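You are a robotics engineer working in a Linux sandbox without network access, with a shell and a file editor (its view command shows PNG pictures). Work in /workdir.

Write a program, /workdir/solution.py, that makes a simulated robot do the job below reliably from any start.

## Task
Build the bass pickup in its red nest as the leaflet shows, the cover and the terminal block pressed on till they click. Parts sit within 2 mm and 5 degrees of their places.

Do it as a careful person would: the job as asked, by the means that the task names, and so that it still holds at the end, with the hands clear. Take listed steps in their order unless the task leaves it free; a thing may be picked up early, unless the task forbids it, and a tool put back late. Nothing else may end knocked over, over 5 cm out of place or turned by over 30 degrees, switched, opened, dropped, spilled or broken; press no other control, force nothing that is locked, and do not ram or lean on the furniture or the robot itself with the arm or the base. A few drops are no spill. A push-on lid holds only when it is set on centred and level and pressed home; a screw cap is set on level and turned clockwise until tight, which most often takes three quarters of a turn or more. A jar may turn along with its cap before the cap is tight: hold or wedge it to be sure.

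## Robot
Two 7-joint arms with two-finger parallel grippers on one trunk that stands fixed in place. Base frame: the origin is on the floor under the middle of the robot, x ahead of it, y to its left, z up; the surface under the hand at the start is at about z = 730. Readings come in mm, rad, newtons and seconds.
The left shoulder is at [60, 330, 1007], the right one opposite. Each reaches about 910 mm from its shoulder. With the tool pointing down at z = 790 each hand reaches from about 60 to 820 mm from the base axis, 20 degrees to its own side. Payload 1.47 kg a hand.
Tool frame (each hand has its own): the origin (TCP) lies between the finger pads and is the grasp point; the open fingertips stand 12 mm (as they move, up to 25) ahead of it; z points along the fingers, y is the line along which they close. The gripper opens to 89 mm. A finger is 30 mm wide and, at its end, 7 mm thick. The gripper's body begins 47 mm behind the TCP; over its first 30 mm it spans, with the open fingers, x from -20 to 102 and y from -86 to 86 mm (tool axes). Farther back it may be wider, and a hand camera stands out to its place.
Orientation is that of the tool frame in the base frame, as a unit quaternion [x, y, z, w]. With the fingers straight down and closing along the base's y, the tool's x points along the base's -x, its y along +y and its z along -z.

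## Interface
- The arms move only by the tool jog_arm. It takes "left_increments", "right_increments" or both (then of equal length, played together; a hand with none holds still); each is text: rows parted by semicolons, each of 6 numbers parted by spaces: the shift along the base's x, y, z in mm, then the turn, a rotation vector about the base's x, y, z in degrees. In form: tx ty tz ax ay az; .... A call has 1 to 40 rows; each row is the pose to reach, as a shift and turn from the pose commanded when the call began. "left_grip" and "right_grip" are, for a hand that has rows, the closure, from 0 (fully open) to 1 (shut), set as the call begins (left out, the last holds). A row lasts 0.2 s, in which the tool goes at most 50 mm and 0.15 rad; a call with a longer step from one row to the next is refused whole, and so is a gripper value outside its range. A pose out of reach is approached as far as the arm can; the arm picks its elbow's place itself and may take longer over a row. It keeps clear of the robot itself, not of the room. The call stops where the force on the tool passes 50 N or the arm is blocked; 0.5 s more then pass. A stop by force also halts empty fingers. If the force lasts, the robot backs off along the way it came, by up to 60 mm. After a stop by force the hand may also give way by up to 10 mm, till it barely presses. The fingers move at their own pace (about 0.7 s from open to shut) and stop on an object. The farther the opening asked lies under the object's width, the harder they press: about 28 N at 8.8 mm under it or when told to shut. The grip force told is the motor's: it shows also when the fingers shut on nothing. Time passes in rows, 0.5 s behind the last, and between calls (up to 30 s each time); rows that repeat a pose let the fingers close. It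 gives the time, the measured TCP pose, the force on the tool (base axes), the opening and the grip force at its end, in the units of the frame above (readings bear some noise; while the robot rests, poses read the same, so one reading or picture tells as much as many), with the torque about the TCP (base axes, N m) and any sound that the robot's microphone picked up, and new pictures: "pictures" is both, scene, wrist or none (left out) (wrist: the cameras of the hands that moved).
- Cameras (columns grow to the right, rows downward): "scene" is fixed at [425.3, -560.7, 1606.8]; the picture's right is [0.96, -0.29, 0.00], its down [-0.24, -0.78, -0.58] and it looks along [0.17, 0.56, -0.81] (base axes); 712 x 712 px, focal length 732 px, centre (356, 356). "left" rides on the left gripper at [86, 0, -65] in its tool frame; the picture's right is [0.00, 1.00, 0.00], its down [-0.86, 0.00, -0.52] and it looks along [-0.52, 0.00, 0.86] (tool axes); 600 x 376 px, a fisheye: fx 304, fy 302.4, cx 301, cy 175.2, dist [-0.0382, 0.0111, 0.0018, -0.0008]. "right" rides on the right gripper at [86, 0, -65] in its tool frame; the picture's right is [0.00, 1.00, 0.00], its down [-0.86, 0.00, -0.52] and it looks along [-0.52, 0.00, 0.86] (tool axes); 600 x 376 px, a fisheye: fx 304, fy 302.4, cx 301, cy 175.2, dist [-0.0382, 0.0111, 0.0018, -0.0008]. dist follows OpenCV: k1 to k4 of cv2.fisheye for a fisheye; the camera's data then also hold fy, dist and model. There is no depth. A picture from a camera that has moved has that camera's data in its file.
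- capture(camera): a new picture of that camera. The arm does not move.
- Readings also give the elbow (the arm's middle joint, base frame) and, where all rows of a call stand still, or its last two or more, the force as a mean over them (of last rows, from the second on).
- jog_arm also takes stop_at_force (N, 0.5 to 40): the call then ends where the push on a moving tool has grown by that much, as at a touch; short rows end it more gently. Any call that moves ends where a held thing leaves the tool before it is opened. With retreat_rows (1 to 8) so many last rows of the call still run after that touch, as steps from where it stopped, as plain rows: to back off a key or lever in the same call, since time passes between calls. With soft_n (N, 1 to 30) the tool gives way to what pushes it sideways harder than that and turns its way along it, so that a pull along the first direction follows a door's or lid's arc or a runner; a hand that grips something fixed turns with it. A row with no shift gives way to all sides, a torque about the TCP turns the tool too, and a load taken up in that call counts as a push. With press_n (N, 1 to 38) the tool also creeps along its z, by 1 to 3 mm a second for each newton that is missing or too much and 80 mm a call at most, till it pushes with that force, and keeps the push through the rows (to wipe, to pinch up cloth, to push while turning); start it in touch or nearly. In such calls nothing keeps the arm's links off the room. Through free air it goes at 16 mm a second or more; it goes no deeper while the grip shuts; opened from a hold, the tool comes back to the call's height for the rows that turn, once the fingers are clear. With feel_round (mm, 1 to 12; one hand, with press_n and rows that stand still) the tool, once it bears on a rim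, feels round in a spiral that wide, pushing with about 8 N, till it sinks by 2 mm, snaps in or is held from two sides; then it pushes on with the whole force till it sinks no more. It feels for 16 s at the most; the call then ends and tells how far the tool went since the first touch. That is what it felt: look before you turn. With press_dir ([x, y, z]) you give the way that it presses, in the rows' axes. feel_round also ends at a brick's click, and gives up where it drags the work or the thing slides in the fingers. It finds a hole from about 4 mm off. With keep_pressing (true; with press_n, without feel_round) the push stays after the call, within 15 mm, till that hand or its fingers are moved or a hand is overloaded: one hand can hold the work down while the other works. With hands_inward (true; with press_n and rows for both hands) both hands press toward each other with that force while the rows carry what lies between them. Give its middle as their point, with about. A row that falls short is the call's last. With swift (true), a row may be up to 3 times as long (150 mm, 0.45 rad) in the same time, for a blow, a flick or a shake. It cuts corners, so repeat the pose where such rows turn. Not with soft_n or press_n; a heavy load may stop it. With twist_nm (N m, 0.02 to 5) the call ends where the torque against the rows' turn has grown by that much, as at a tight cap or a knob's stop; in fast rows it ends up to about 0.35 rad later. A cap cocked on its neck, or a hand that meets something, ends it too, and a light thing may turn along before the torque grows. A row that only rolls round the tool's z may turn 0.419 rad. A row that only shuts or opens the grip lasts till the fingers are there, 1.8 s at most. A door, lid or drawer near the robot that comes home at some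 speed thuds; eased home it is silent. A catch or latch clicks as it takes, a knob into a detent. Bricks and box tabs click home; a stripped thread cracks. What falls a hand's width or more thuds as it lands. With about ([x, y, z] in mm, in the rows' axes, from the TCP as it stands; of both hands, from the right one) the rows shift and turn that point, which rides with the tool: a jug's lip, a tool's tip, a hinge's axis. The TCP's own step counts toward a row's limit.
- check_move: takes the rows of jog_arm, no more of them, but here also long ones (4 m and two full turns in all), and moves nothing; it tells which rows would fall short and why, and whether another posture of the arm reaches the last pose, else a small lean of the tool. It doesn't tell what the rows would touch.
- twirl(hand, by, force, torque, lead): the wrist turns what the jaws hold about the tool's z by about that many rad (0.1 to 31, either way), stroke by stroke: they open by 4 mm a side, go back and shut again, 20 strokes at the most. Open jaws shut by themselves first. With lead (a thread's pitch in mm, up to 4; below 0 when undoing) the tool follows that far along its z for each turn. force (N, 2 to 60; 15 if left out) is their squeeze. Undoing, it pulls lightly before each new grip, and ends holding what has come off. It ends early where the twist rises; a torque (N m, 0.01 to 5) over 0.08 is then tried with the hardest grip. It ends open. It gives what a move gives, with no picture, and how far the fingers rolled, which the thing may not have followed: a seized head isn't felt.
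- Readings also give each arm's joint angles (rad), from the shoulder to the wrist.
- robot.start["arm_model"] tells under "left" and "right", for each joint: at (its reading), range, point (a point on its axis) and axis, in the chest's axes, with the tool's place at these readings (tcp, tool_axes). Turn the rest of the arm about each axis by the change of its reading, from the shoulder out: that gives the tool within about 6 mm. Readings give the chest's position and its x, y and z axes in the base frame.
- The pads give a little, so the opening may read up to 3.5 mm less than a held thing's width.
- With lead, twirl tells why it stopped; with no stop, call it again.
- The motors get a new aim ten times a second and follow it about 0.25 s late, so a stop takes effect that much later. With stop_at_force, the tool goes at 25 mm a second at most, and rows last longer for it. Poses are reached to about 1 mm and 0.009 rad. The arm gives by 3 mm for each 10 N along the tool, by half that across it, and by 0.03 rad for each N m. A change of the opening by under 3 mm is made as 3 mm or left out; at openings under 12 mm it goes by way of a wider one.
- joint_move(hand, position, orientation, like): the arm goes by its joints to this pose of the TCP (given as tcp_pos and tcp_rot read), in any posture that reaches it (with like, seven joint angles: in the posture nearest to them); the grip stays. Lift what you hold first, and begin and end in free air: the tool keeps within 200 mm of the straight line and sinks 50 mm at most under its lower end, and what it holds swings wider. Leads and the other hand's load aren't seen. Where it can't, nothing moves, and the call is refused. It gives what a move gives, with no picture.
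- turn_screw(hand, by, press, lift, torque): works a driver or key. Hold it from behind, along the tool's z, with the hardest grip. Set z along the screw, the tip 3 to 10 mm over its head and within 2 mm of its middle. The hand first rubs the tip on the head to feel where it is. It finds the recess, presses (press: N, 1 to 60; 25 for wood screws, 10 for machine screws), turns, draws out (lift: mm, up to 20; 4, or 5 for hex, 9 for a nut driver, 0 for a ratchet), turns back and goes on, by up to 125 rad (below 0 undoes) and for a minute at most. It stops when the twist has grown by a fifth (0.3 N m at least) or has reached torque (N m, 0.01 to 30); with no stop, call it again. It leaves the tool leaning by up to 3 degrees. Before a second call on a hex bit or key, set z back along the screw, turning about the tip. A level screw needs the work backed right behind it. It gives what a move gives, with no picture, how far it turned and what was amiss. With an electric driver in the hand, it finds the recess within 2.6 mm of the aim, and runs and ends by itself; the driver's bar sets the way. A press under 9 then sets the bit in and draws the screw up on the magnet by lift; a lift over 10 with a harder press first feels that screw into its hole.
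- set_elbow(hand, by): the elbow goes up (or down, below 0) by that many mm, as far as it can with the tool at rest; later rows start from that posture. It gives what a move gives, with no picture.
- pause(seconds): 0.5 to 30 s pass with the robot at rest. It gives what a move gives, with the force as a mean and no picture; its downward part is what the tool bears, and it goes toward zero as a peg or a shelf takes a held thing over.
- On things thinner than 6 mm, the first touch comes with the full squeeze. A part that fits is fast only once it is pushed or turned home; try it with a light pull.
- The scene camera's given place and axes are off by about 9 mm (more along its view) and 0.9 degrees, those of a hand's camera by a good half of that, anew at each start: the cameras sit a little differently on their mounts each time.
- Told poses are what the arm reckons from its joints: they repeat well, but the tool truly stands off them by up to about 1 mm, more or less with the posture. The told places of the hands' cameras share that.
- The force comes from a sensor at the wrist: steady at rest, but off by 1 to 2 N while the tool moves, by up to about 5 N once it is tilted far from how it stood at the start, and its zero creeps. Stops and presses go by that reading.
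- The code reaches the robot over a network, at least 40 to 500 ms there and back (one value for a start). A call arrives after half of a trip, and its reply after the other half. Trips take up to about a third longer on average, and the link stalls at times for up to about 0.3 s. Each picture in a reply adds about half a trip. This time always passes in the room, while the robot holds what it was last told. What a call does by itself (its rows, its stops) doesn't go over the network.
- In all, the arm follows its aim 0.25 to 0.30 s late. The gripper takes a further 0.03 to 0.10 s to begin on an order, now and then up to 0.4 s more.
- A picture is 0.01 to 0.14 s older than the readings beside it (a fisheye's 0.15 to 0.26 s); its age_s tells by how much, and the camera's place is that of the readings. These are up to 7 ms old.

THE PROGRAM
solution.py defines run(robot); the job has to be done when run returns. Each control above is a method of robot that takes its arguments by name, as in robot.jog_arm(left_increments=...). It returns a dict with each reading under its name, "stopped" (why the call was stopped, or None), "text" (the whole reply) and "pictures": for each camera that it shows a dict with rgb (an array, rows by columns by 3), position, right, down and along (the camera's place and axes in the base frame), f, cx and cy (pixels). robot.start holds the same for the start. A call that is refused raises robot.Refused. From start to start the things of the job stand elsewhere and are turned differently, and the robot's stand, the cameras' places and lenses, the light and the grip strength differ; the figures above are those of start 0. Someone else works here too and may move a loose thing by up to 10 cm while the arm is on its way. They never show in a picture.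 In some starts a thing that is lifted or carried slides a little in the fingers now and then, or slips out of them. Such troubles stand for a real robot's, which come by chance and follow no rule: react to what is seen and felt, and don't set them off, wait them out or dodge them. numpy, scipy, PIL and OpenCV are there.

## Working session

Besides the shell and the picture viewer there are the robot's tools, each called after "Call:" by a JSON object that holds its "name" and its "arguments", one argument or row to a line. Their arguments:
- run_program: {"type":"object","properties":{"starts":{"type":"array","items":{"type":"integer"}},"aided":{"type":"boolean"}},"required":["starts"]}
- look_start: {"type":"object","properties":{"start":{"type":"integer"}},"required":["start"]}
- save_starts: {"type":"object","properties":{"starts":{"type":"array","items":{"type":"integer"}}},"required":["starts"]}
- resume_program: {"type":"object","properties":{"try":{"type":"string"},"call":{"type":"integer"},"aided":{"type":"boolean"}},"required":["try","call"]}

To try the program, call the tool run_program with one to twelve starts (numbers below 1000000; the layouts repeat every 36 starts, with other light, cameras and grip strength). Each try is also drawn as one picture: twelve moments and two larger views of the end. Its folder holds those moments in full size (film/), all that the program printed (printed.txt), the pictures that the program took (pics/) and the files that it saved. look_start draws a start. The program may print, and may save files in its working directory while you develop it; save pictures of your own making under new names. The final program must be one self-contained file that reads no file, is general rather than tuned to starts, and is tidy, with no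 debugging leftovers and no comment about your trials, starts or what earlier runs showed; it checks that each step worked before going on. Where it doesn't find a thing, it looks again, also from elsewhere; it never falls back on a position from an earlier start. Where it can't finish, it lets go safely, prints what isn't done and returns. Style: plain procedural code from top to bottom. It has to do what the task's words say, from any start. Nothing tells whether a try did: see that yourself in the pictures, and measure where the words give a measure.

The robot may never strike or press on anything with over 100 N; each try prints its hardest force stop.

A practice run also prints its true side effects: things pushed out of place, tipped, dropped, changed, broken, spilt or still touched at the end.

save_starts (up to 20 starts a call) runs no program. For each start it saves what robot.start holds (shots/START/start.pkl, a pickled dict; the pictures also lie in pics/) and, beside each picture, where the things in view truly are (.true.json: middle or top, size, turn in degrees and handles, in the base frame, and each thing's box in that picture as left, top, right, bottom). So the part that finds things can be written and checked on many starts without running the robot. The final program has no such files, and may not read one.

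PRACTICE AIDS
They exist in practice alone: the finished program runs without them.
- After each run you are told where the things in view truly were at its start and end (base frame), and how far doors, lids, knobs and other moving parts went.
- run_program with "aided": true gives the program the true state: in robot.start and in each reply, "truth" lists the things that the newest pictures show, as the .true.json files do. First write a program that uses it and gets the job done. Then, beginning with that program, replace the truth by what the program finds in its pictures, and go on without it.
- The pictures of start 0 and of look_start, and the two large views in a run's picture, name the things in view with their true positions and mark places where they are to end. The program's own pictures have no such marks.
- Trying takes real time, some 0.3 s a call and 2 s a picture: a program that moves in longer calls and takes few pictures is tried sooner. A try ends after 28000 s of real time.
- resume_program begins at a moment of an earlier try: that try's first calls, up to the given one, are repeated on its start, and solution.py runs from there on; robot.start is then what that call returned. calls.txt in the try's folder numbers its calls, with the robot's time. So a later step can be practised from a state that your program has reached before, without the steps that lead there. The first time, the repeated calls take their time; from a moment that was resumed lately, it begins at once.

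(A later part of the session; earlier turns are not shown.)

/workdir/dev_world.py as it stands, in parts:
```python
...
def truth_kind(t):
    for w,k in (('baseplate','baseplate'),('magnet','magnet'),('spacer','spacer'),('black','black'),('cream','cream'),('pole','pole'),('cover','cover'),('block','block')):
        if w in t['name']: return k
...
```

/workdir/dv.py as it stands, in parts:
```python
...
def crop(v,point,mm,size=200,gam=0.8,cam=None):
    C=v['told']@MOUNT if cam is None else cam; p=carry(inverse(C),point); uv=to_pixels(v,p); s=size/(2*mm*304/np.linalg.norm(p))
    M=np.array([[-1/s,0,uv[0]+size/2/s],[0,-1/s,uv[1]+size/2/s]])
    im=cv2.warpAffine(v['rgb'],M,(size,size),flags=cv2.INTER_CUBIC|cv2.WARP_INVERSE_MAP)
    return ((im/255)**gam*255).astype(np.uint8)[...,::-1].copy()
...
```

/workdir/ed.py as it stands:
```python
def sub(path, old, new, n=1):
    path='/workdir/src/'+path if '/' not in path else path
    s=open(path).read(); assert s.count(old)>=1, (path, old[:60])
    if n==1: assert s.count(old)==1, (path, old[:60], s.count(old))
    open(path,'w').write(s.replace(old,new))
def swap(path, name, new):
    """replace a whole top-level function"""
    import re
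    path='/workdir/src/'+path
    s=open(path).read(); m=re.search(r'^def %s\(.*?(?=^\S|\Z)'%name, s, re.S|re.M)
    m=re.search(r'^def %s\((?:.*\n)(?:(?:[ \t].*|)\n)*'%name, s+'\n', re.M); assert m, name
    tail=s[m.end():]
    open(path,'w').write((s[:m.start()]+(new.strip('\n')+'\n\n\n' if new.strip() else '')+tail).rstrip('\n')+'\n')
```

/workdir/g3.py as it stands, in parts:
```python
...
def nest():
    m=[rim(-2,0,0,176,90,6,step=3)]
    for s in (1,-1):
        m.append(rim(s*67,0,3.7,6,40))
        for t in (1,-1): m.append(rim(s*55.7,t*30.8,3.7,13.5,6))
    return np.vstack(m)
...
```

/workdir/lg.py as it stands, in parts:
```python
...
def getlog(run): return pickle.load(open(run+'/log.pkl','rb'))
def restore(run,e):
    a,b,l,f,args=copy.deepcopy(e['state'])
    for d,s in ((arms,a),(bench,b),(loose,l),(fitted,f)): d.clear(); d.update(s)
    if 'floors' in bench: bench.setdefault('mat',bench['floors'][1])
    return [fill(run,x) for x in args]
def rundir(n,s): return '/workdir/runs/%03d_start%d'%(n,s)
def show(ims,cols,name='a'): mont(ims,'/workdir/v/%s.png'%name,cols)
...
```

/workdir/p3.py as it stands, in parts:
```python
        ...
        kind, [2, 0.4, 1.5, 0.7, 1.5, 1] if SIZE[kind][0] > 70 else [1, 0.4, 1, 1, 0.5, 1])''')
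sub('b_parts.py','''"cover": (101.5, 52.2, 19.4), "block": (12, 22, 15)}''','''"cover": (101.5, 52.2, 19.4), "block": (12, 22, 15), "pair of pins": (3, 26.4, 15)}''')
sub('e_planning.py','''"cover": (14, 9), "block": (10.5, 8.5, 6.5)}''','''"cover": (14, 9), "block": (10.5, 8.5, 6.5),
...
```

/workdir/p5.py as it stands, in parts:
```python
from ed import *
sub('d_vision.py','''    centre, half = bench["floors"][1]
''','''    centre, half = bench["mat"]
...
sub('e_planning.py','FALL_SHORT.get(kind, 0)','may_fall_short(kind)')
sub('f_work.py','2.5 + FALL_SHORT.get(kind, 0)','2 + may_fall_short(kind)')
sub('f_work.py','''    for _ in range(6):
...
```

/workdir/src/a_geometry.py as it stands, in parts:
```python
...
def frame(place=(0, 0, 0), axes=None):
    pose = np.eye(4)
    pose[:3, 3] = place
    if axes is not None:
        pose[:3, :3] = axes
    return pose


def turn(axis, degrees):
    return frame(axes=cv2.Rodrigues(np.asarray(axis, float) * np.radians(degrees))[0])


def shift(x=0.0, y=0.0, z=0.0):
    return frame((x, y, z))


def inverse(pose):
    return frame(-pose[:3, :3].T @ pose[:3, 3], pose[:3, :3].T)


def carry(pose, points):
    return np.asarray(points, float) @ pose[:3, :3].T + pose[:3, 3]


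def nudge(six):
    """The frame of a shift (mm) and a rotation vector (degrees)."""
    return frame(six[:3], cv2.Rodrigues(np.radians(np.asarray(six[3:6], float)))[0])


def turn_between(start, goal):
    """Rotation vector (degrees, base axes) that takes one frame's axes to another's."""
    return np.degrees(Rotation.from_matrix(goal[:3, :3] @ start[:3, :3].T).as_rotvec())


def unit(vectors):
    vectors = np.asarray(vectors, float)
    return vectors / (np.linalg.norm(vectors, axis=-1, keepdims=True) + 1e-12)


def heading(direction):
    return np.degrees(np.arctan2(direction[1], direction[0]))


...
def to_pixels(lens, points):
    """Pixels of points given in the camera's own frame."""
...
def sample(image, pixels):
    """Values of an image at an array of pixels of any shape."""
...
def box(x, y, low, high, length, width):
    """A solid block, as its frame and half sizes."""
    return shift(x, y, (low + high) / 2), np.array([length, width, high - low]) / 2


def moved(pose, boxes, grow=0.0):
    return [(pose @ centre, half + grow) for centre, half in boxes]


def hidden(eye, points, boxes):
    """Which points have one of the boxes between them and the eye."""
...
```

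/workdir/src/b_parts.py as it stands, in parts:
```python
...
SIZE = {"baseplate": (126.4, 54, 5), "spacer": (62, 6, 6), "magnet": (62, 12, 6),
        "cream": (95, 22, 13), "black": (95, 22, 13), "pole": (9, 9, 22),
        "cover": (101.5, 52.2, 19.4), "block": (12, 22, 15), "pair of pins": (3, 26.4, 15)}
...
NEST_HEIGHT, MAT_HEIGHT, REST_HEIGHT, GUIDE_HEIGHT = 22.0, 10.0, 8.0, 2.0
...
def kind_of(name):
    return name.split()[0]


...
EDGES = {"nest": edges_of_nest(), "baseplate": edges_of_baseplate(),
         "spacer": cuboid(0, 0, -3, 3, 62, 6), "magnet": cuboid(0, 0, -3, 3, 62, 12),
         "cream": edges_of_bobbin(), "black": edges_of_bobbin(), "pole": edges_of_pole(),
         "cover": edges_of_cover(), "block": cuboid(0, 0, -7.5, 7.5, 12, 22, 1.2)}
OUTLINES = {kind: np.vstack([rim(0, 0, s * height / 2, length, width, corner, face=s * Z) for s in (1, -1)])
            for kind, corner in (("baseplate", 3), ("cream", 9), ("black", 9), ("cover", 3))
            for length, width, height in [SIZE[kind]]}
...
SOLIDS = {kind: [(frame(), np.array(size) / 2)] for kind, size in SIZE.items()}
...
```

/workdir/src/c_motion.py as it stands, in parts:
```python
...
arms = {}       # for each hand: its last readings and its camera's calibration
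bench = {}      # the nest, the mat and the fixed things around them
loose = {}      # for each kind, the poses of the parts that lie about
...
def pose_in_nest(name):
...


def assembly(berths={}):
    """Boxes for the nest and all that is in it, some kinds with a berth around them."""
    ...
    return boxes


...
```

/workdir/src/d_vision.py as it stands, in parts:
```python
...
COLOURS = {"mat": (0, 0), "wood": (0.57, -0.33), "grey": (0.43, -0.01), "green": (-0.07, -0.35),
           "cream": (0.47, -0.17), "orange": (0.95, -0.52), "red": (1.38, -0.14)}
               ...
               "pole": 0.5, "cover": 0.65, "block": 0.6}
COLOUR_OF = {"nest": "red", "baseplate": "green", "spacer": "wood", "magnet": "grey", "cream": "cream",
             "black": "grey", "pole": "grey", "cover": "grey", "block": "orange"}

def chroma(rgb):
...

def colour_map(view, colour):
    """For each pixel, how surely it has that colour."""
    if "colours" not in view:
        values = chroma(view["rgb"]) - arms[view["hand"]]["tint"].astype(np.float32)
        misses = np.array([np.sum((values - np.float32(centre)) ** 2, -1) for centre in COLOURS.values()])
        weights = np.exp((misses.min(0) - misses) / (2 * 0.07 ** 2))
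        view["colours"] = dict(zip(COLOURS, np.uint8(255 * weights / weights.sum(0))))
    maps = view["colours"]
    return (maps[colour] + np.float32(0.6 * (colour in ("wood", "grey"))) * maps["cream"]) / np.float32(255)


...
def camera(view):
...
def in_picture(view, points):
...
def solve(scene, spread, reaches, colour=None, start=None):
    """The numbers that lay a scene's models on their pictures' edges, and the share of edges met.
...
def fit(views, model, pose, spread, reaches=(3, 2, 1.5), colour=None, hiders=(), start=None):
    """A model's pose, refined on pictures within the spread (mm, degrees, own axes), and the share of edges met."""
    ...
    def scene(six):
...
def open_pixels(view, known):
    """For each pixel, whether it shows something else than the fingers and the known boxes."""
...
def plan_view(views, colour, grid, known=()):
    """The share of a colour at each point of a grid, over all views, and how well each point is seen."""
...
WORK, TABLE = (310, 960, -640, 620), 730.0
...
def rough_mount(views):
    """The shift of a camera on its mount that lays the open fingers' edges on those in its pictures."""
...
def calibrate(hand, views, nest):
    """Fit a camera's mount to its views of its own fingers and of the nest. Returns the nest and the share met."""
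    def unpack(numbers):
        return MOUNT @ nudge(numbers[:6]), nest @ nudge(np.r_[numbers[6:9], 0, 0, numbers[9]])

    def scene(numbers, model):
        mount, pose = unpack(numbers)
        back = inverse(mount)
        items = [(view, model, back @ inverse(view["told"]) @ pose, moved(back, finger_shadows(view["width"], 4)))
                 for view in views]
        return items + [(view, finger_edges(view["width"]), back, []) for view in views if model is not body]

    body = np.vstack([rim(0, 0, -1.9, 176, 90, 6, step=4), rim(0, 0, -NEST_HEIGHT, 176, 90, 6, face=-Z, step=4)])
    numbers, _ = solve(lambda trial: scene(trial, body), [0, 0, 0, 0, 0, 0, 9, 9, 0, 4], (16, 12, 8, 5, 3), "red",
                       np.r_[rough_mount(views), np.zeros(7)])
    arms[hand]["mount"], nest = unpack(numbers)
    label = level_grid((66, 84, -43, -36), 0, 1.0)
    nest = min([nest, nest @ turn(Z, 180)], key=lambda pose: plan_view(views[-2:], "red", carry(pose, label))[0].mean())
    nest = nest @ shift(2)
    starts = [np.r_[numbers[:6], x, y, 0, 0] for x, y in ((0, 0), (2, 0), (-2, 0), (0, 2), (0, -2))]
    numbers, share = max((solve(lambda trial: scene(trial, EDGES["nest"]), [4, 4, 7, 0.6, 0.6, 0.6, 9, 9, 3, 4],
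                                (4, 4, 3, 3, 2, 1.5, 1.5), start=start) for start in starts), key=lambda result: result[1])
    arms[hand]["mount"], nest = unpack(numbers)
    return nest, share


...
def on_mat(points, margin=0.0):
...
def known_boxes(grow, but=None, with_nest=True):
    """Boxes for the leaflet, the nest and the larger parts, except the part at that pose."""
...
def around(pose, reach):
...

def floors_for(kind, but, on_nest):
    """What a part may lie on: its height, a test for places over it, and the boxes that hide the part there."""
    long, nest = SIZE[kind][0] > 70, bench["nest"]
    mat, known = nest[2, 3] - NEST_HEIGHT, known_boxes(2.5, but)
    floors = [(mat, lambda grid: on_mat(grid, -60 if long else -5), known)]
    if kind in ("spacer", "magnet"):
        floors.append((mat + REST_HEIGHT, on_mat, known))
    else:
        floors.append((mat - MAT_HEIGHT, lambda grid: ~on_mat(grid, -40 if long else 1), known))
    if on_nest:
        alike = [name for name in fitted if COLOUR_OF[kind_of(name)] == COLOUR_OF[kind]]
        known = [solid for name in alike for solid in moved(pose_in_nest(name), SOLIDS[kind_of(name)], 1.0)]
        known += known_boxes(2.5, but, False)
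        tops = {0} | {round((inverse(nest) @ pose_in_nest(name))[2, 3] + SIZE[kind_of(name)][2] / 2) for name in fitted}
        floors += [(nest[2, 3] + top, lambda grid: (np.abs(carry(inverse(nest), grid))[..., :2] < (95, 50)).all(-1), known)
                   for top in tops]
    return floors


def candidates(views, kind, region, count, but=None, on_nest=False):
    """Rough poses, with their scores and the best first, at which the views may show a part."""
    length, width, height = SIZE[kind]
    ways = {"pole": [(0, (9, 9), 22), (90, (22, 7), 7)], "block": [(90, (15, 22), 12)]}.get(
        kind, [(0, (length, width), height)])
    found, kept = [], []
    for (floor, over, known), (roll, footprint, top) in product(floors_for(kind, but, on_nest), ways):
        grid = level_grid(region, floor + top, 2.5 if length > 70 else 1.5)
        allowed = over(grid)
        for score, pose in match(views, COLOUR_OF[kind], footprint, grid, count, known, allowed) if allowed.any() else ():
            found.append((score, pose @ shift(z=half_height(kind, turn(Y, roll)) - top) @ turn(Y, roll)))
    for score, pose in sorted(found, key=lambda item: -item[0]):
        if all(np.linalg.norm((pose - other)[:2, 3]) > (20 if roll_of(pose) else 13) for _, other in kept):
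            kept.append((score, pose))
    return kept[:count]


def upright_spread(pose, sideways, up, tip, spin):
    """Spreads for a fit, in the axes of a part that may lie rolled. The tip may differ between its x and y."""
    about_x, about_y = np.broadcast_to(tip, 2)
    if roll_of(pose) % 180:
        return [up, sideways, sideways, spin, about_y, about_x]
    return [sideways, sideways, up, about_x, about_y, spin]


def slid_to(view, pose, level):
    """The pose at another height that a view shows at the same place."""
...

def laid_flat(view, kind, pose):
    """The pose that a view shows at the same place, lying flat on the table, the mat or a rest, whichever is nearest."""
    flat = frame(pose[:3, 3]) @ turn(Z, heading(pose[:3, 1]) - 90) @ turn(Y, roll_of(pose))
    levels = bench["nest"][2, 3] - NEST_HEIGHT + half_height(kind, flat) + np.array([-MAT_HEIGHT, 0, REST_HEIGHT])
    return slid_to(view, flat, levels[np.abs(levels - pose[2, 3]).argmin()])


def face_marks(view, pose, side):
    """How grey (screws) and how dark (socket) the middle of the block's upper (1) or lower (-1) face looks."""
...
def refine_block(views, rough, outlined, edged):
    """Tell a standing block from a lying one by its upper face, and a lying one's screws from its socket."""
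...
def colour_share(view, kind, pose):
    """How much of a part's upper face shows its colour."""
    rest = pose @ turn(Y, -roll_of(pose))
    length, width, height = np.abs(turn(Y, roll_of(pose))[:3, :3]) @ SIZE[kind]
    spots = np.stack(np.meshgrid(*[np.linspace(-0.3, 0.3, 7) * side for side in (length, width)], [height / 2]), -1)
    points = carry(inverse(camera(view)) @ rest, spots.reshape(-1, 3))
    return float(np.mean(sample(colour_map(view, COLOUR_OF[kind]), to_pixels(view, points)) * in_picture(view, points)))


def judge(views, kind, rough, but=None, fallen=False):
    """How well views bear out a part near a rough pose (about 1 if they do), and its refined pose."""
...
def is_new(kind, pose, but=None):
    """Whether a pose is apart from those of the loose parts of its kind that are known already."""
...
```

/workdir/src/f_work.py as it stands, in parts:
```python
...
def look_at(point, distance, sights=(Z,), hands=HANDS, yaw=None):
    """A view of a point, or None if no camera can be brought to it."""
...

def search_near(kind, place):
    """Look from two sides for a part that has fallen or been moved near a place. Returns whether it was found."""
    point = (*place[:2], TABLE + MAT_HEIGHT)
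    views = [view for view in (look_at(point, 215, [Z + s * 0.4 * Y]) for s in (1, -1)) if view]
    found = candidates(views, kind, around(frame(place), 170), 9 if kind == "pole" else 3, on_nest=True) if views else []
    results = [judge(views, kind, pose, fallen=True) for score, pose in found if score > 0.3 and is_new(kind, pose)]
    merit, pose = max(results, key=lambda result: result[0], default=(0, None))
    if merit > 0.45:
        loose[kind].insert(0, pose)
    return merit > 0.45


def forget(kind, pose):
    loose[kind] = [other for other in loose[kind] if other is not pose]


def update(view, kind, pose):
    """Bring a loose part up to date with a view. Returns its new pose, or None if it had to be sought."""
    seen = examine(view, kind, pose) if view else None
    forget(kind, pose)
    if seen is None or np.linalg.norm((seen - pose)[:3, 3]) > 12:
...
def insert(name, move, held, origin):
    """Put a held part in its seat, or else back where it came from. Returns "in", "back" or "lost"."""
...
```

```bash
cd /workdir && python3 - <<'EOF'
from ed import *
sub('d_vision.py','''    numbers, _ = solve(lambda trial: scene(trial, body), [0, 0, 0, 0, 0, 0, 9, 9, 0, 4], (16, 12, 8, 5, 3), "red",
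                       np.r_[rough_mount(views), np.zeros(7)])
''','''    numbers, views = np.r_[rough_mount(views), np.zeros(7)], views[-2:]
    numbers, _ = solve(lambda trial: scene(trial, body), [0, 0, 0, 0, 0, 0, 9, 9, 0, 4], (16, 12, 8, 5, 3), "red", numbers)
''')
sub('d_vision.py','plan_view(views[-2:], "red"','plan_view(views, "red"')
sub('d_vision.py','"""Fit a camera\'s mount to its views of its own fingers and of the nest. Returns the nest and the share met."""',
 '"""Fit a camera\'s mount to its own fingers and to the nest in its last two views. Returns the nest and the share met."""')
EOF
cat dev_world.py | head -30; cat > t43.py <<'EOF'
exec(open('/workdir/lg.py').read())
def cases():
    out=[]
    for d in sorted(glob.glob('runs/0[12][0-9]_*')):
        if int(d[5:8])<16 or not glob.glob(d+'/log.pkl'): continue
        for i,e in enumerate(getlog(d)):
            if e['fn']=='candidates' and len(e['state'][4][0])==2 and len(e['state'][4])==4 and e['state'][4][2]!=WORK: out.append((d,i,e))
    return out
def truths(views,kind):
    T={}
    for v in views:
        for t in v['truth'] or []:
            if truth_kind(t)==kind: T[tuple(t['centre'])]=t
    return list(T.values())
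if __name__=='__main__':
  for d,i,e in cases():
    a=e['state'][4]; T=truths(a[0],a[1])
    print(d[5:],i,'#',[v['id'] for v in a[0]],a[1],[(np.round(t['centre']).astype(int).tolist(),round(t['tilt'])) for t in T][:3] if a[1]!='pole' else '')
EOF
python3 t43.py
```

```text
# development helper: fill the world model from the truth list
def world_from_truth(T):
    mag=[t for t in T if t['name']=='bar magnet'][0]['centre']
    n=np.array([mag[0]+25.5,mag[1]-191.3,761.7])
    bench['nest']=shift(*n)@turn(Z,-90)
    bench['floors']=[box(650,0,600,729.7,1200,2000),box(n[0]+130,n[1],729.7,739.7,600,800)]
    bench['mat']=bench['floors'][1]
    bench['racks']=[box(n[0]-15,n[1]-238,740,748,24,154),box(n[0]+40,n[1]-238,740,748,24,154),
        box(n[0]-110,n[1]+170,740,748,44,10),box(n[0]-110,n[1]+240,740,748,44,10)]
    bench['leaflet']=[(shift(n[0]+160,n[1],740)@turn(Y,30)@shift(50,0,150),np.array([50,210,150.]))]
    loose.clear(); fitted.clear()
    g=level_grid(WORK,743,2.0); bench['bare']=np.float32(2*ndimage.distance_transform_edt(on_mat(g)))
    for t in T:
        k=truth_kind(t)
        if k: loose.setdefault(k,[]).append(truth_pose(t))
def truth_kind(t):
    for w,k in (('baseplate','baseplate'),('magnet','magnet'),('spacer','spacer'),('black','black'),('cream','cream'),('pole','pole'),('cover','cover'),('block','block')):
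        if w in t['name']: return k
def truth_pose(t):
    k=truth_kind(t); c=np.array(t['centre'],float); yaw=t['yaw']
    if k=='baseplate': return shift(c[0],c[1],max(c[2]-7.5,742.2))@turn(Z,yaw)
    if k=='pole' and t['tilt']>45: return shift(c[0],c[1],734.2)@turn(Y,90)
    if k=='block':
        r=t['tilt']; return shift(c[0],c[1],t['foot_top_z'][0]-.3+(6 if r==90 else 7.5))@turn(Z,yaw+180)@turn(Y,r)
    if t['tilt']>1: return shift(c[0],c[1],max(c[2],739.7+SIZE[k][2]/2))@turn(Z,yaw)
    return shift(c[0],c[1],t['foot_top_z'][0]-.3+SIZE[k][2]/2)@turn(Z,yaw)
016_start152 14 # [23, 24] baseplate [([594, 86, 764], 35)]
016_start156 59 # [82, 84] cream [([628, 73, 751], 32)]
016_start161 25 # [37, 38] spacer [([671, 337, 750], 13), ([707, 365, 751], 0)]
017_start201 14 # [21, 22] block [([463, -274, 737], 180)]
017_start201 20 # [28, 29] block [([463, -274, 737], 180)]
017_start201 32 # [46, 48] block [([502, -103, 747], 180)]
017_start212 14 # [20, 21] pole 
017_start212 23 # [25, 26] block [([686, -309, 746], 90)]
018_start216 14 # [27, 28] baseplate [([620, -13, 750], 0)]
018_start216 43 # [80, 81] spacer [([622, -120, 743], 90), ([707, 215, 751], 0)]
018_start216 49 # [87, 88] spacer [([622, -120, 743], 90), ([707, 215, 751], 0)]
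018_start216 55 # [94, 95] spacer [([622, -120, 743], 90), ([707, 215, 751], 0)]
018_start216 61 # [101, 102] spacer [([622, -120, 743], 90), ([707, 215, 751], 0)]
018_start216 82 # [136, 137] spacer [([722, -67, 769], 118), ([692, 41, 754], 21)]
018_start216 99 # [164, 165] magnet [([688, 45, 743], 0)]
018_start216 118 # [195, 197] cream [([765, 45, 746], 0)]
018_start216 135 # [224, 226] black [([640, 40, 751], 90)]
018_start216 136 # [227, 228] black [([640, 40, 751], 90)]
018_start216 142 # [241, 242] black [([640, 40, 751], 90)]
018_start217 14 # [26, 27] baseplate [([564, 146, 764], 13)]
018_start217 31 # [53, 54] spacer [([674, 171, 759], 96), ([658, 365, 751], 0)]
018_start217 57 # [88, 89] spacer [([673, 92, 770], 90), ([605, 185, 743], 90)]
018_start217 74 # [115, 116] magnet [([642, 170, 760], 35)]
018_start217 80 # [123, 124] magnet [([642, 170, 760], 35)]
018_start217 87 # [132, 133] magnet [([642, 170, 760], 35)]
018_start217 91 # [136, 137] magnet [([642, 170, 760], 35)]
018_start217 95 # [139, 140] magnet [([642, 170, 760], 35)]
018_start217 105 # [147, 148] magnet [([642, 170, 760], 35)]
018_start217 109 # [150, 151] magnet [([642, 170, 760], 35)]
018_start217 113 # [153, 154] magnet [([642, 170, 760], 35)]
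018_start217 117 # [156, 157] magnet [([642, 170, 760], 35)]
018_start217 124 # [163, 164] magnet [([642, 170, 760], 35)]
018_start217 131 # [173, 174] magnet [([642, 170, 760], 35)]
018_start217 142 # [183, 184] magnet [([642, 170, 760], 35)]
018_start217 146 # [186, 187] magnet [([642, 170, 760], 35)]
018_start217 150 # [189, 190] magnet [([642, 170, 760], 35)]
018_start217 154 # [192, 193] magnet [([642, 170, 760], 35)]
018_start217 158 # [195, 196] magnet [([642, 170, 760], 35)]
018_start217 162 # [198, 199] magnet [([642, 170, 760], 35)]
018_start217 166 # [201, 202] magnet [([642, 170, 760], 35)]
018_start217 167 # [203, 204] magnet [([642, 170, 760], 35)]
018_start217 171 # [206, 207] magnet [([642, 170, 760], 35)]
018_start217 176 # [209, 210] magnet [([642, 170, 760], 35)]
018_start217 180 # [212, 213] magnet [([642, 170, 760], 35)]
018_start217 184 # [215, 216] magnet [([642, 170, 760], 35)]
018_start217 188 # [218, 219] magnet [([642, 170, 760], 35)]
018_start217 192 # [221, 222] magnet [([642, 170, 760], 35)]
018_start217 193 # [223, 224] magnet [([642, 170, 760], 35)]
018_start217 206 # [242, 243] magnet [([642, 170, 760], 35)]
018_start219 14 # [26, 27] baseplate [([568, 53, 764], 13)]
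018_start219 31 # [53, 54] spacer [([617, 265, 751], 0), ([669, 89, 754], 22)]
018_start219 38 # [63, 65] spacer [([617, 265, 751], 0), ([669, 89, 754], 22)]
018_start219 42 # [67, 68] spacer [([617, 265, 751], 0), ([669, 89, 754], 22)]
018_start219 61 # [96, 98] spacer [([628, 89, 755], 31), ([672, -34, 770], 3)]
018_start219 79 # [125, 126] magnet [([634, 107, 743], 0)]
018_start219 86 # [136, 137] magnet [([644, 95, 746], 90)]
018_start219 93 # [145, 146] magnet [([642, 95, 746], 90)]
018_start219 100 # [152, 153] magnet [([642, 95, 746], 90)]
018_start219 104 # [156, 157] magnet [([642, 95, 746], 90)]
018_start219 110 # [163, 164] magnet [([642, 95, 746], 90)]
018_start219 121 # [173, 174] magnet [([642, 95, 746], 90)]
018_start219 125 # [176, 177] magnet [([642, 95, 746], 90)]
018_start219 129 # [179, 180] magnet [([642, 95, 746], 90)]
018_start219 135 # [186, 187] magnet [([642, 95, 746], 90)]
018_start219 142 # [195, 196] magnet [([642, 95, 746], 90)]
018_start219 148 # [203, 205] magnet [([642, 95, 746], 90)]
018_start219 159 # [214, 215] magnet [([642, 95, 746], 90)]
018_start220 14 # [23, 24] baseplate [([507, -1, 748], 8)]
018_start220 20 # [32, 33] baseplate [([504, 1, 747], 7)]
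018_start220 26 # [40, 42] baseplate [([494, 1, 747], 6)]
018_start220 32 # [51, 53] baseplate [([497, 0, 747], 7)]
018_start220 38 # [62, 64] baseplate [([489, 5, 746], 6)]
018_start220 44 # [71, 73] baseplate [([481, 6, 746], 5)]
018_start220 50 # [82, 84] baseplate [([481, 6, 746], 5)]
018_start220 56 # [93, 95] baseplate [([481, 6, 746], 5)]
018_start220 62 # [102, 104] baseplate [([469, 6, 745], 5)]
018_start220 68 # [113, 115] baseplate [([469, 6, 745], 5)]
018_start222 14 # [26, 27] baseplate [([635, 88, 771], 6)]
018_start222 31 # [53, 54] spacer [([617, 265, 751], 0), ([657, 265, 751], 0)]
018_start222 35 # [56, 57] spacer [([617, 265, 751], 0), ([657, 265, 751], 0)]
018_start222 42 # [65, 66] spacer [([617, 265, 751], 0), ([653, 265, 751], 90)]
018_start222 52 # [80, 81] spacer [([617, 265, 751], 0), ([673, -17, 769], 43)]
018_start222 58 # [89, 90] spacer [([617, 265, 751], 0), ([673, -17, 769], 43)]
018_start222 65 # [96, 97] spacer [([617, 265, 751], 0), ([673, -17, 769], 44)]
018_start222 69 # [99, 101] spacer [([617, 265, 751], 0), ([673, -17, 769], 44)]
018_start222 75 # [110, 112] spacer [([617, 265, 751], 0), ([673, -17, 769], 44)]
018_start222 109 # [170, 171] spacer [([618, 266, 751], 0), ([673, -17, 768], 92)]
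018_start222 115 # [177, 178] spacer [([609, 267, 743], 90), ([673, -17, 768], 92)]
```

```bash
cd /workdir && cat > t44.py <<'EOF'
exec(open('/workdir/t43.py').read().split("if __name__")[0])
SEL=[(16,156,59),(16,161,25),(18,216,43),(18,216,82),(18,216,135),(18,217,31),(18,217,74),(18,219,31),(18,219,61),(18,219,93),(18,222,52),(18,217,57)]
if __name__=='__main__':
  ims=[]
  for n,s,i in SEL:
    run=rundir(n,s); e=getlog(run)[i]; V,kind,region,count=restore(run,e)
    T=[t for t in truths(V,kind) if all(np.linalg.norm(p[:2,3]-t['centre'][:2])>6 for p in loose[kind]) and not any(kind_of(f)==kind and np.linalg.norm(pose_in_nest(f)[:2,3]-t['centre'][:2])<5 for f in fitted)]
    t=T[-1]
    for v in V:
        im=crop(v,np.array(t['centre'],float),60,300,0.7,camera(v)); cv2.putText(im,'%d/%d %s %d'%(s,i,kind,t['tilt']),(3,14),0,0.45,(255,255,255),1); ims.append(im)
  print(t)
  show(ims,6)
EOF
python3 t44.py
```

```text
{'name': 'maple spacer', 'centre': [605.0, 185.0, 743.0], 'size': [62.0, 6.0, 6.0], 'yaw': -113.0, 'tilt': 90, 'foot_top_z': [740.0, 745.0]}
```

View /workdir/v/a.png

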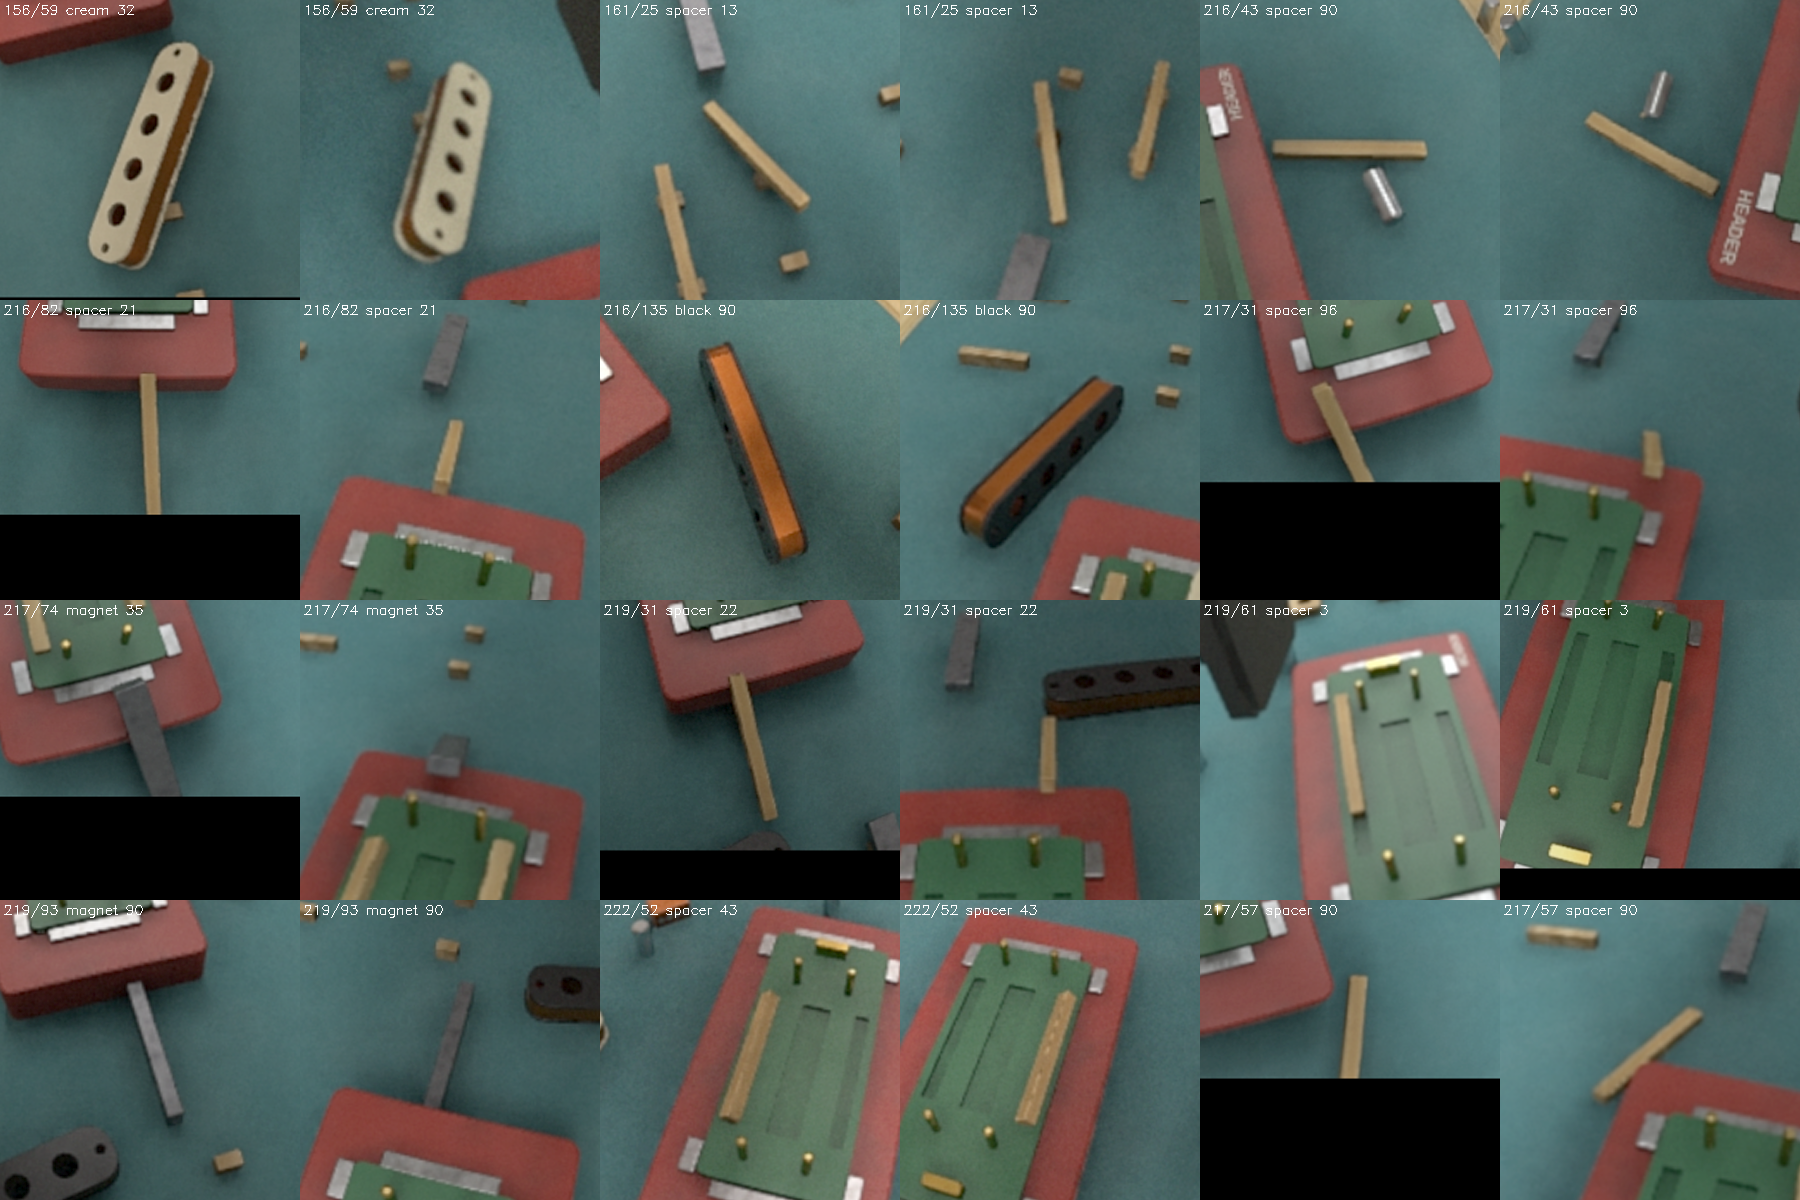

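```bash
cd /workdir && python3 - <<'EOF'
from ed import *
swap('b_parts.py','roll_of','''
def is_slim(kind):
    return SIZE[kind][0] > 4 * SIZE[kind][1]


def on_side(pose):
    return abs(pose[2, 1]) > 0.85


def roll_of(pose):
    """How many degrees a part is rolled about its y, away from upright, to the nearest quarter turn."""
    return 0 if on_side(pose) else int(90 * round(np.degrees(np.arctan2(-pose[2, 0], pose[2, 2])) / 90)) % 360


def lying(pose):
    """The quarter turns by which a part lies away from upright."""
    return turn(X, 90 * np.sign(pose[2, 1])) if on_side(pose) else turn(Y, roll_of(pose))


def resting(kind, pose):
    """A frame amid a part with z up as it lies, and the part's sizes along that frame's axes."""
    return pose @ inverse(lying(pose)), np.abs(lying(pose)[:3, :3]) @ SIZE[kind]
''')
D='d_vision.py'
sub(D,'''"cream": "cream",
             "black": "grey", "pole"''','''"cream": "cream orange",
             "black": "grey orange", "pole"''')
sub(D,'''COLOUR_OF = {"nest": "red", "baseplate": "green",''','''COLOUR_OF = {"baseplate": "green",''')
swap(D,'colour_map','''
def colour_map(view, colours):
    """For each pixel, how surely it has one of these colours."""
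    if "colours" not in view:
        values = chroma(view["rgb"]) - arms[view["hand"]]["tint"].astype(np.float32)
        misses = np.array([np.sum((values - np.float32(centre)) ** 2, -1) for centre in COLOURS.values()])
        weights = np.exp((misses.min(0) - misses) / (2 * 0.07 ** 2))
        view["colours"] = dict(zip(COLOURS, np.uint8(255 * weights / weights.sum(0))))
    maps, names = view["colours"], colours.split()
    kindred = np.float32(0.6 * (names[0] in ("wood", "grey"))) * maps["cream"]
    return sum((maps[name] for name in names), kindred) / np.float32(255)
''')
swap(D,'floors_for','''
def look_alikes(kind, but=None):
    """Boxes for the known things on and around the nest that could be mistaken for a part."""
    colours = set(COLOUR_OF[kind].split())
    boxes = moved(bench["nest"], SOLIDS["nest"][1:] + [box(75, -39.5, 0, 0.2, 22, 8)], 1.0) if "grey" in colours else []
    for name in fitted:
        if colours & set(COLOUR_OF[kind_of(name)].split()):
            boxes += moved(pose_in_nest(name), SOLIDS[kind_of(name)], 1.0)
    return boxes + known_boxes(2.5, but, False)


def floors_for(kind, but, on_nest):
    """What a part may lie on: its height, a test for places over it, and the boxes that hide the part there."""
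    long, nest = SIZE[kind][0] > 70, bench["nest"]
    mat, known = nest[2, 3] - NEST_HEIGHT, look_alikes(kind, but) if on_nest else known_boxes(2.5, but)
    floors = [(mat, lambda grid: on_mat(grid, -60 if long else -5))]
    if kind in ("spacer", "magnet"):
        floors.append((mat + REST_HEIGHT, on_mat))
    else:
        floors.append((mat - MAT_HEIGHT, lambda grid: ~on_mat(grid, -40 if long else 1)))
    if on_nest:
        tops = {0} | {round((inverse(nest) @ pose_in_nest(name))[2, 3] + SIZE[kind_of(name)][2] / 2) for name in fitted}
        floors += [(nest[2, 3] + top, lambda grid: (np.abs(carry(inverse(nest), grid))[..., :2] < (95, 50)).all(-1))
                   for top in tops]
    return floors
''')
s=open('src/d_vision.py').read()
s=s.replace('''def floors_for(kind, but, on_nest):
    """What a part may lie on: its height, a test for places over it, and the boxes that hide the part there."""
    long, nest = SIZE[kind][0] > 70, bench["nest"]
    mat, known = nest[2, 3] - NEST_HEIGHT, look_alikes(kind, but) if on_nest else known_boxes(2.5, but)
    floors = [(mat, lambda grid: on_mat(grid, -60 if long else -5))]
''','''def floors_for(kind, on_nest):
    """What a part may lie on: its height, and a test for places over it."""
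    long, nest = SIZE[kind][0] > 70, bench["nest"]
    mat = nest[2, 3] - NEST_HEIGHT

    def over_nest(grid, margin=0):
        return (np.abs(carry(inverse(nest), grid) + 2 * X)[..., :2] < (88 + margin, 45 + margin)).all(-1)

    floors = [(mat, lambda grid: on_mat(grid, -60 if long else -5) & ~over_nest(grid))]
''').replace('''        floors += [(nest[2, 3] + top, lambda grid: (np.abs(carry(inverse(nest), grid))[..., :2] < (95, 50)).all(-1))
                   for top in tops]''','''        floors += [(nest[2, 3] + top, lambda grid: over_nest(grid, 6)) for top in tops]''').replace('''    found, kept = [], []
    for (floor, over, known), (roll, footprint, top) in product(floors_for(kind, but, on_nest), ways):''','''    found, kept, known = [], [], look_alikes(kind, but) if on_nest else known_boxes(2.5, but)
    for (floor, over), (roll, footprint, top) in product(floors_for(kind, on_nest), ways):''')
open('src/d_vision.py','w').write(s)
swap(D,'upright_spread','''
def upright_spread(pose, sideways, up, tip, spin):
    """Spreads for a fit, in the axes of a part as it lies."""
    axes = np.abs(lying(pose)[:3, :3]).round()
    return np.r_[(sideways, sideways, up) @ axes, (tip, tip, spin) @ axes]
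''')
swap(D,'laid_flat','''
def laid_flat(view, kind, pose):
    """The pose that a view shows at the same place, lying flat on the table, the mat or a rest, whichever is nearest."""
    rest, sizes = resting(kind, pose)
    flat = frame(pose[:3, 3]) @ turn(Z, heading(rest[:3, 1]) - 90) @ lying(pose)
    levels = bench["nest"][2, 3] - NEST_HEIGHT + sizes[2] / 2 + np.array([-MAT_HEIGHT, 0, REST_HEIGHT])
    return slid_to(view, flat, levels[np.abs(levels - pose[2, 3]).argmin()])
''')
swap(D,'refine','''
def carve(views, kind, rough):
    """A frame along the body that all views show in a slim part's colour near a rough pose, or None."""
    length, width, _ = SIZE[kind]
    reach, step = np.array([length / 2 + 25, width / 2 + 20, 32]), 1.5 if length < 70 else 2.0
    grid = np.stack(np.meshgrid(*[np.arange(-half, half, step) for half in reach], indexing="ij"), -1)
    points = carry(rough, grid.reshape(-1, 3))
    votes, solids = np.zeros(len(points)), moved(frame(), assembly()[:1] + known_boxes(0, None, False), -1)
    for view in views:
        clear = open_pixels(view, look_alikes(kind))
        pixels = to_pixels(view, carry(inverse(camera(view)), points))
        shown = (sample(clear, pixels) > 0.9) & ~hidden(camera(view)[:3, 3], points, solids)
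        votes += shown * np.where(sample(colour_map(view, COLOUR_OF[kind]), pixels) > 0.4, 1, -9)
    labels, count = ndimage.label(votes.reshape(grid.shape[:3]) >= 2)
    if not count:
        return None
    body = points[labels.ravel() == 1 + np.bincount(labels.ravel())[1:].argmax()]
    axis = rough[:3, 0]
    for _ in range(3):
        along = (body - body.mean(0)) @ axis
        axis = unit(along @ (body - body.mean(0)))
    middle = body.mean(0) + axis * np.mean(np.percentile(along, (1, 99)))
    return frame(middle) @ turn(Z, heading(axis)) @ turn(Y, -np.degrees(np.arcsin(axis[2])))


def refine_tumbled(views, kind, rough, hiders):
    """The pose of a slim part that may lean, or lie on its side, and the share of its edges met."""
    body = carve(views, kind, rough)
    if body is None:
        return rough, 0.0
    spread, banks = [5, 3, 3, 15, 5, 5], range(-30, 31 if kind == "spacer" else 121, 30)
    starts = [fit(views, OUTLINES[kind], body @ shift(along) @ turn(X, bank), spread, (6, 4, 3, 2), COLOUR_OF[kind], hiders)[0]
              for bank in banks for along in (0, -7, 7)]
    pose, share = max((fit(views, EDGES[kind], start, spread, (3, 2, 1.5, 1.5), None, hiders) for start in starts),
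                      key=lambda result: result[1])
    return max((pose @ turn(X, bank) for bank in range(0, 360, 90 if kind == "spacer" else 180)), key=lambda way: way[2, 2]), share


def refine(views, kind, rough, but=None, fallen=False):
    """The pose of a loose part from a rough one, and the share of its edges that the views bear out.

    A small part, or one on its side, keeps about its height and its slope unless it may have fallen."""
    hiders = [solid for solid in known_boxes(0, but) if np.linalg.norm(solid[0][:3, 3] - rough[:3, 3]) < 170]
    views = sorted(views, key=lambda view: np.linalg.norm(camera(view)[:3, 3] - rough[:3, 3]))
    views = [view for view in views if in_picture(view, carry(inverse(camera(view)), rough[:3, 3]))][:3] or views[:1]
    scale = 300 / np.linalg.norm(camera(views[0])[:3, 3] - rough[:3, 3])
    disc = kind == "pole" and not roll_of(rough)

    def outlined(pose, up, tip):
        reaches = [max(reach * scale, 2.5) for reach in (7, 5, 3, 2, 1)[0 if SIZE[kind][0] > 70 else 1:]]
        return fit(views, OUTLINES["disc" if disc else kind], pose, upright_spread(pose, 5, up, tip, 0 if disc else 15),
                   reaches, COLOUR_OF[kind], hiders)[0]

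    def edged(pose, start, up, tip):
        return fit(views, OUTLINES["disc"] if disc else EDGES[kind], pose,
                   upright_spread(pose, 4, up, tip, 0 if disc else 15), (max(1.2 * scale, 3), 3, 2, 1.5, 1.5),
                   None, hiders, start)

    if kind == "block":
        return refine_block(views, rough, outlined, edged)
    if fallen and is_slim(kind):
        pose, share = refine_tumbled(views, kind, rough, moved(frame(), hiders, -0.7))
    elif SIZE[kind][0] < 70 or on_side(rough):
        pose, share = edged(rough, outlined(rough, 5 * fallen, 0), 5 * fallen, 0)
        if not fallen:
            return pose, share
    else:
        level, free = outlined(rough, 0, 0), outlined(rough, 6, 5)
        half = free @ nudge(np.r_[0, 0, 0, turn_between(frame(), inverse(free) @ level) / 2])
        flips = [frame(), turn(Z, 180)] if kind == "baseplate" else [frame()]
        starts = (level, free, half, outlined(slid_to(views[0], level, level[2, 3] + 10), 6, 5))
        pose, _ = max((edged(rough @ flip, start @ flip, 6, 8) for start in starts for flip in flips),
                      key=lambda result: result[1])
        pose, share = edged(pose, None, 6, 8)
    flat, flat_share = edged(laid_flat(views[0], kind, pose), None, 0, 0)
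    return (flat if flat_share > 0.77 * share and abs(flat[2, 3] - pose[2, 3]) < 3.5 else pose), share
''')
sub(D,'''    rest = pose @ turn(Y, -roll_of(pose))
    length, width, height = np.abs(turn(Y, roll_of(pose))[:3, :3]) @ SIZE[kind]
''','''    rest, (length, width, height) = resting(kind, pose)
''')
F='f_work.py'
swap(F,'search_near','''
def search_near(kind, place):
    """Look for a part that has fallen or been moved near a place. Returns whether it was found.

    Whatever resembles it from above is then measured from both its flanks."""
    tried = []
    for sight in (Z, Z + 0.5 * Y, Z - 0.5 * Y):
        view = look_at((*place[:2], TABLE + MAT_HEIGHT), 260, [sight])
        found = candidates([view], kind, around(frame(place), 190), 9 if kind == "pole" else 4, on_nest=True) if view else []
        found = [pose for score, pose in found if score > 0.3 and is_new(kind, pose)
                 and all(np.linalg.norm((pose - other)[:2, 3]) > 14 for other in tried)]
        for rough in found[:2]:
            flanks = [look_at(rough[:3, 3], 165, [Z + side * 0.65 * rough[:3, 1]]) for side in (1, -1)]
            merit, pose = judge([view, *filter(None, flanks)], kind, rough, fallen=True)
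            if merit > 0.5 and is_new(kind, pose):
                loose[kind].insert(0, pose)
                return True
            tried.append(rough)
    return False
''')
EOF
cat t24.py | head -40; ls /tmp/ex.pkl /tmp/held.pkl
```

```text
exec(open('/workdir/lg.py').read())
import os
def cases():
    if os.path.exists('/tmp/ex.pkl'): return pickle.load(open('/tmp/ex.pkl','rb'))
    out=[]
    for run in sorted(glob.glob('/workdir/runs/01[356]_*')):
        try: L=getlog(run)
        except Exception: continue
        seen=set()
        for i,e in enumerate(L):
            if e['fn']=='examine' and e['result'] is not None:
                a,b,l,f,(v,k,g)=e['state']; c=[t for t in v['truth'] or [] if truth_kind(t)==k]
                if not c or k in('pole','block'): continue
                t=min(c,key=lambda t:np.linalg.norm(np.array(t['centre'])-e['result'][:3,3]))
                key=(k,tuple(t['centre']))
                if key in seen and k in('spacer',): continue
                seen.add(key); out.append((run,e,t))
    pickle.dump(out,open('/tmp/ex.pkl','wb')); return out
if __name__=='__main__':
  for run,e,t in sorted(cases(),key=lambda c:c[1]['state'][4][1]):
    v,k,g=restore(run,e)
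    if SIZE[k][0]<70: continue
    g=next((p for p in loose[k] if np.allclose(p,g)),g)
    P,s=refine([v],k,g,g)
    mat=bench['nest'][2,3]-22
    lev=min((f+SIZE[k][2]/2 for f in (mat-10,mat,mat+8)),key=lambda z:abs(z-P[2,3]))
    Q=slid_to(v,frame(P[:3,3])@turn(Z,heading(P[:3,0])),lev)
    hiders=[solid for solid in known_boxes(0,g) if np.linalg.norm(solid[0][:3,3]-g[:3,3])<170]
    Q2,s2=fit([v],EDGES[k],Q,[4,4,0.2,0.1,0.1,15],(3,3,2,1.5,1.5),None,hiders)
    print(run[-3:],k,'true tilt %d z %d | free lean %.0f dz %.1f share %.2f | level %.2f ratio %.2f'%(t['tilt'],t['centre'][2],lean(P[:3,2]),P[2,3]-lev,s,s2,s2/s), (P[:2,3]-t['centre'][:2]), (Q2[:2,3]-t['centre'][:2]))
/tmp/ex.pkl
/tmp/held.pkl
```

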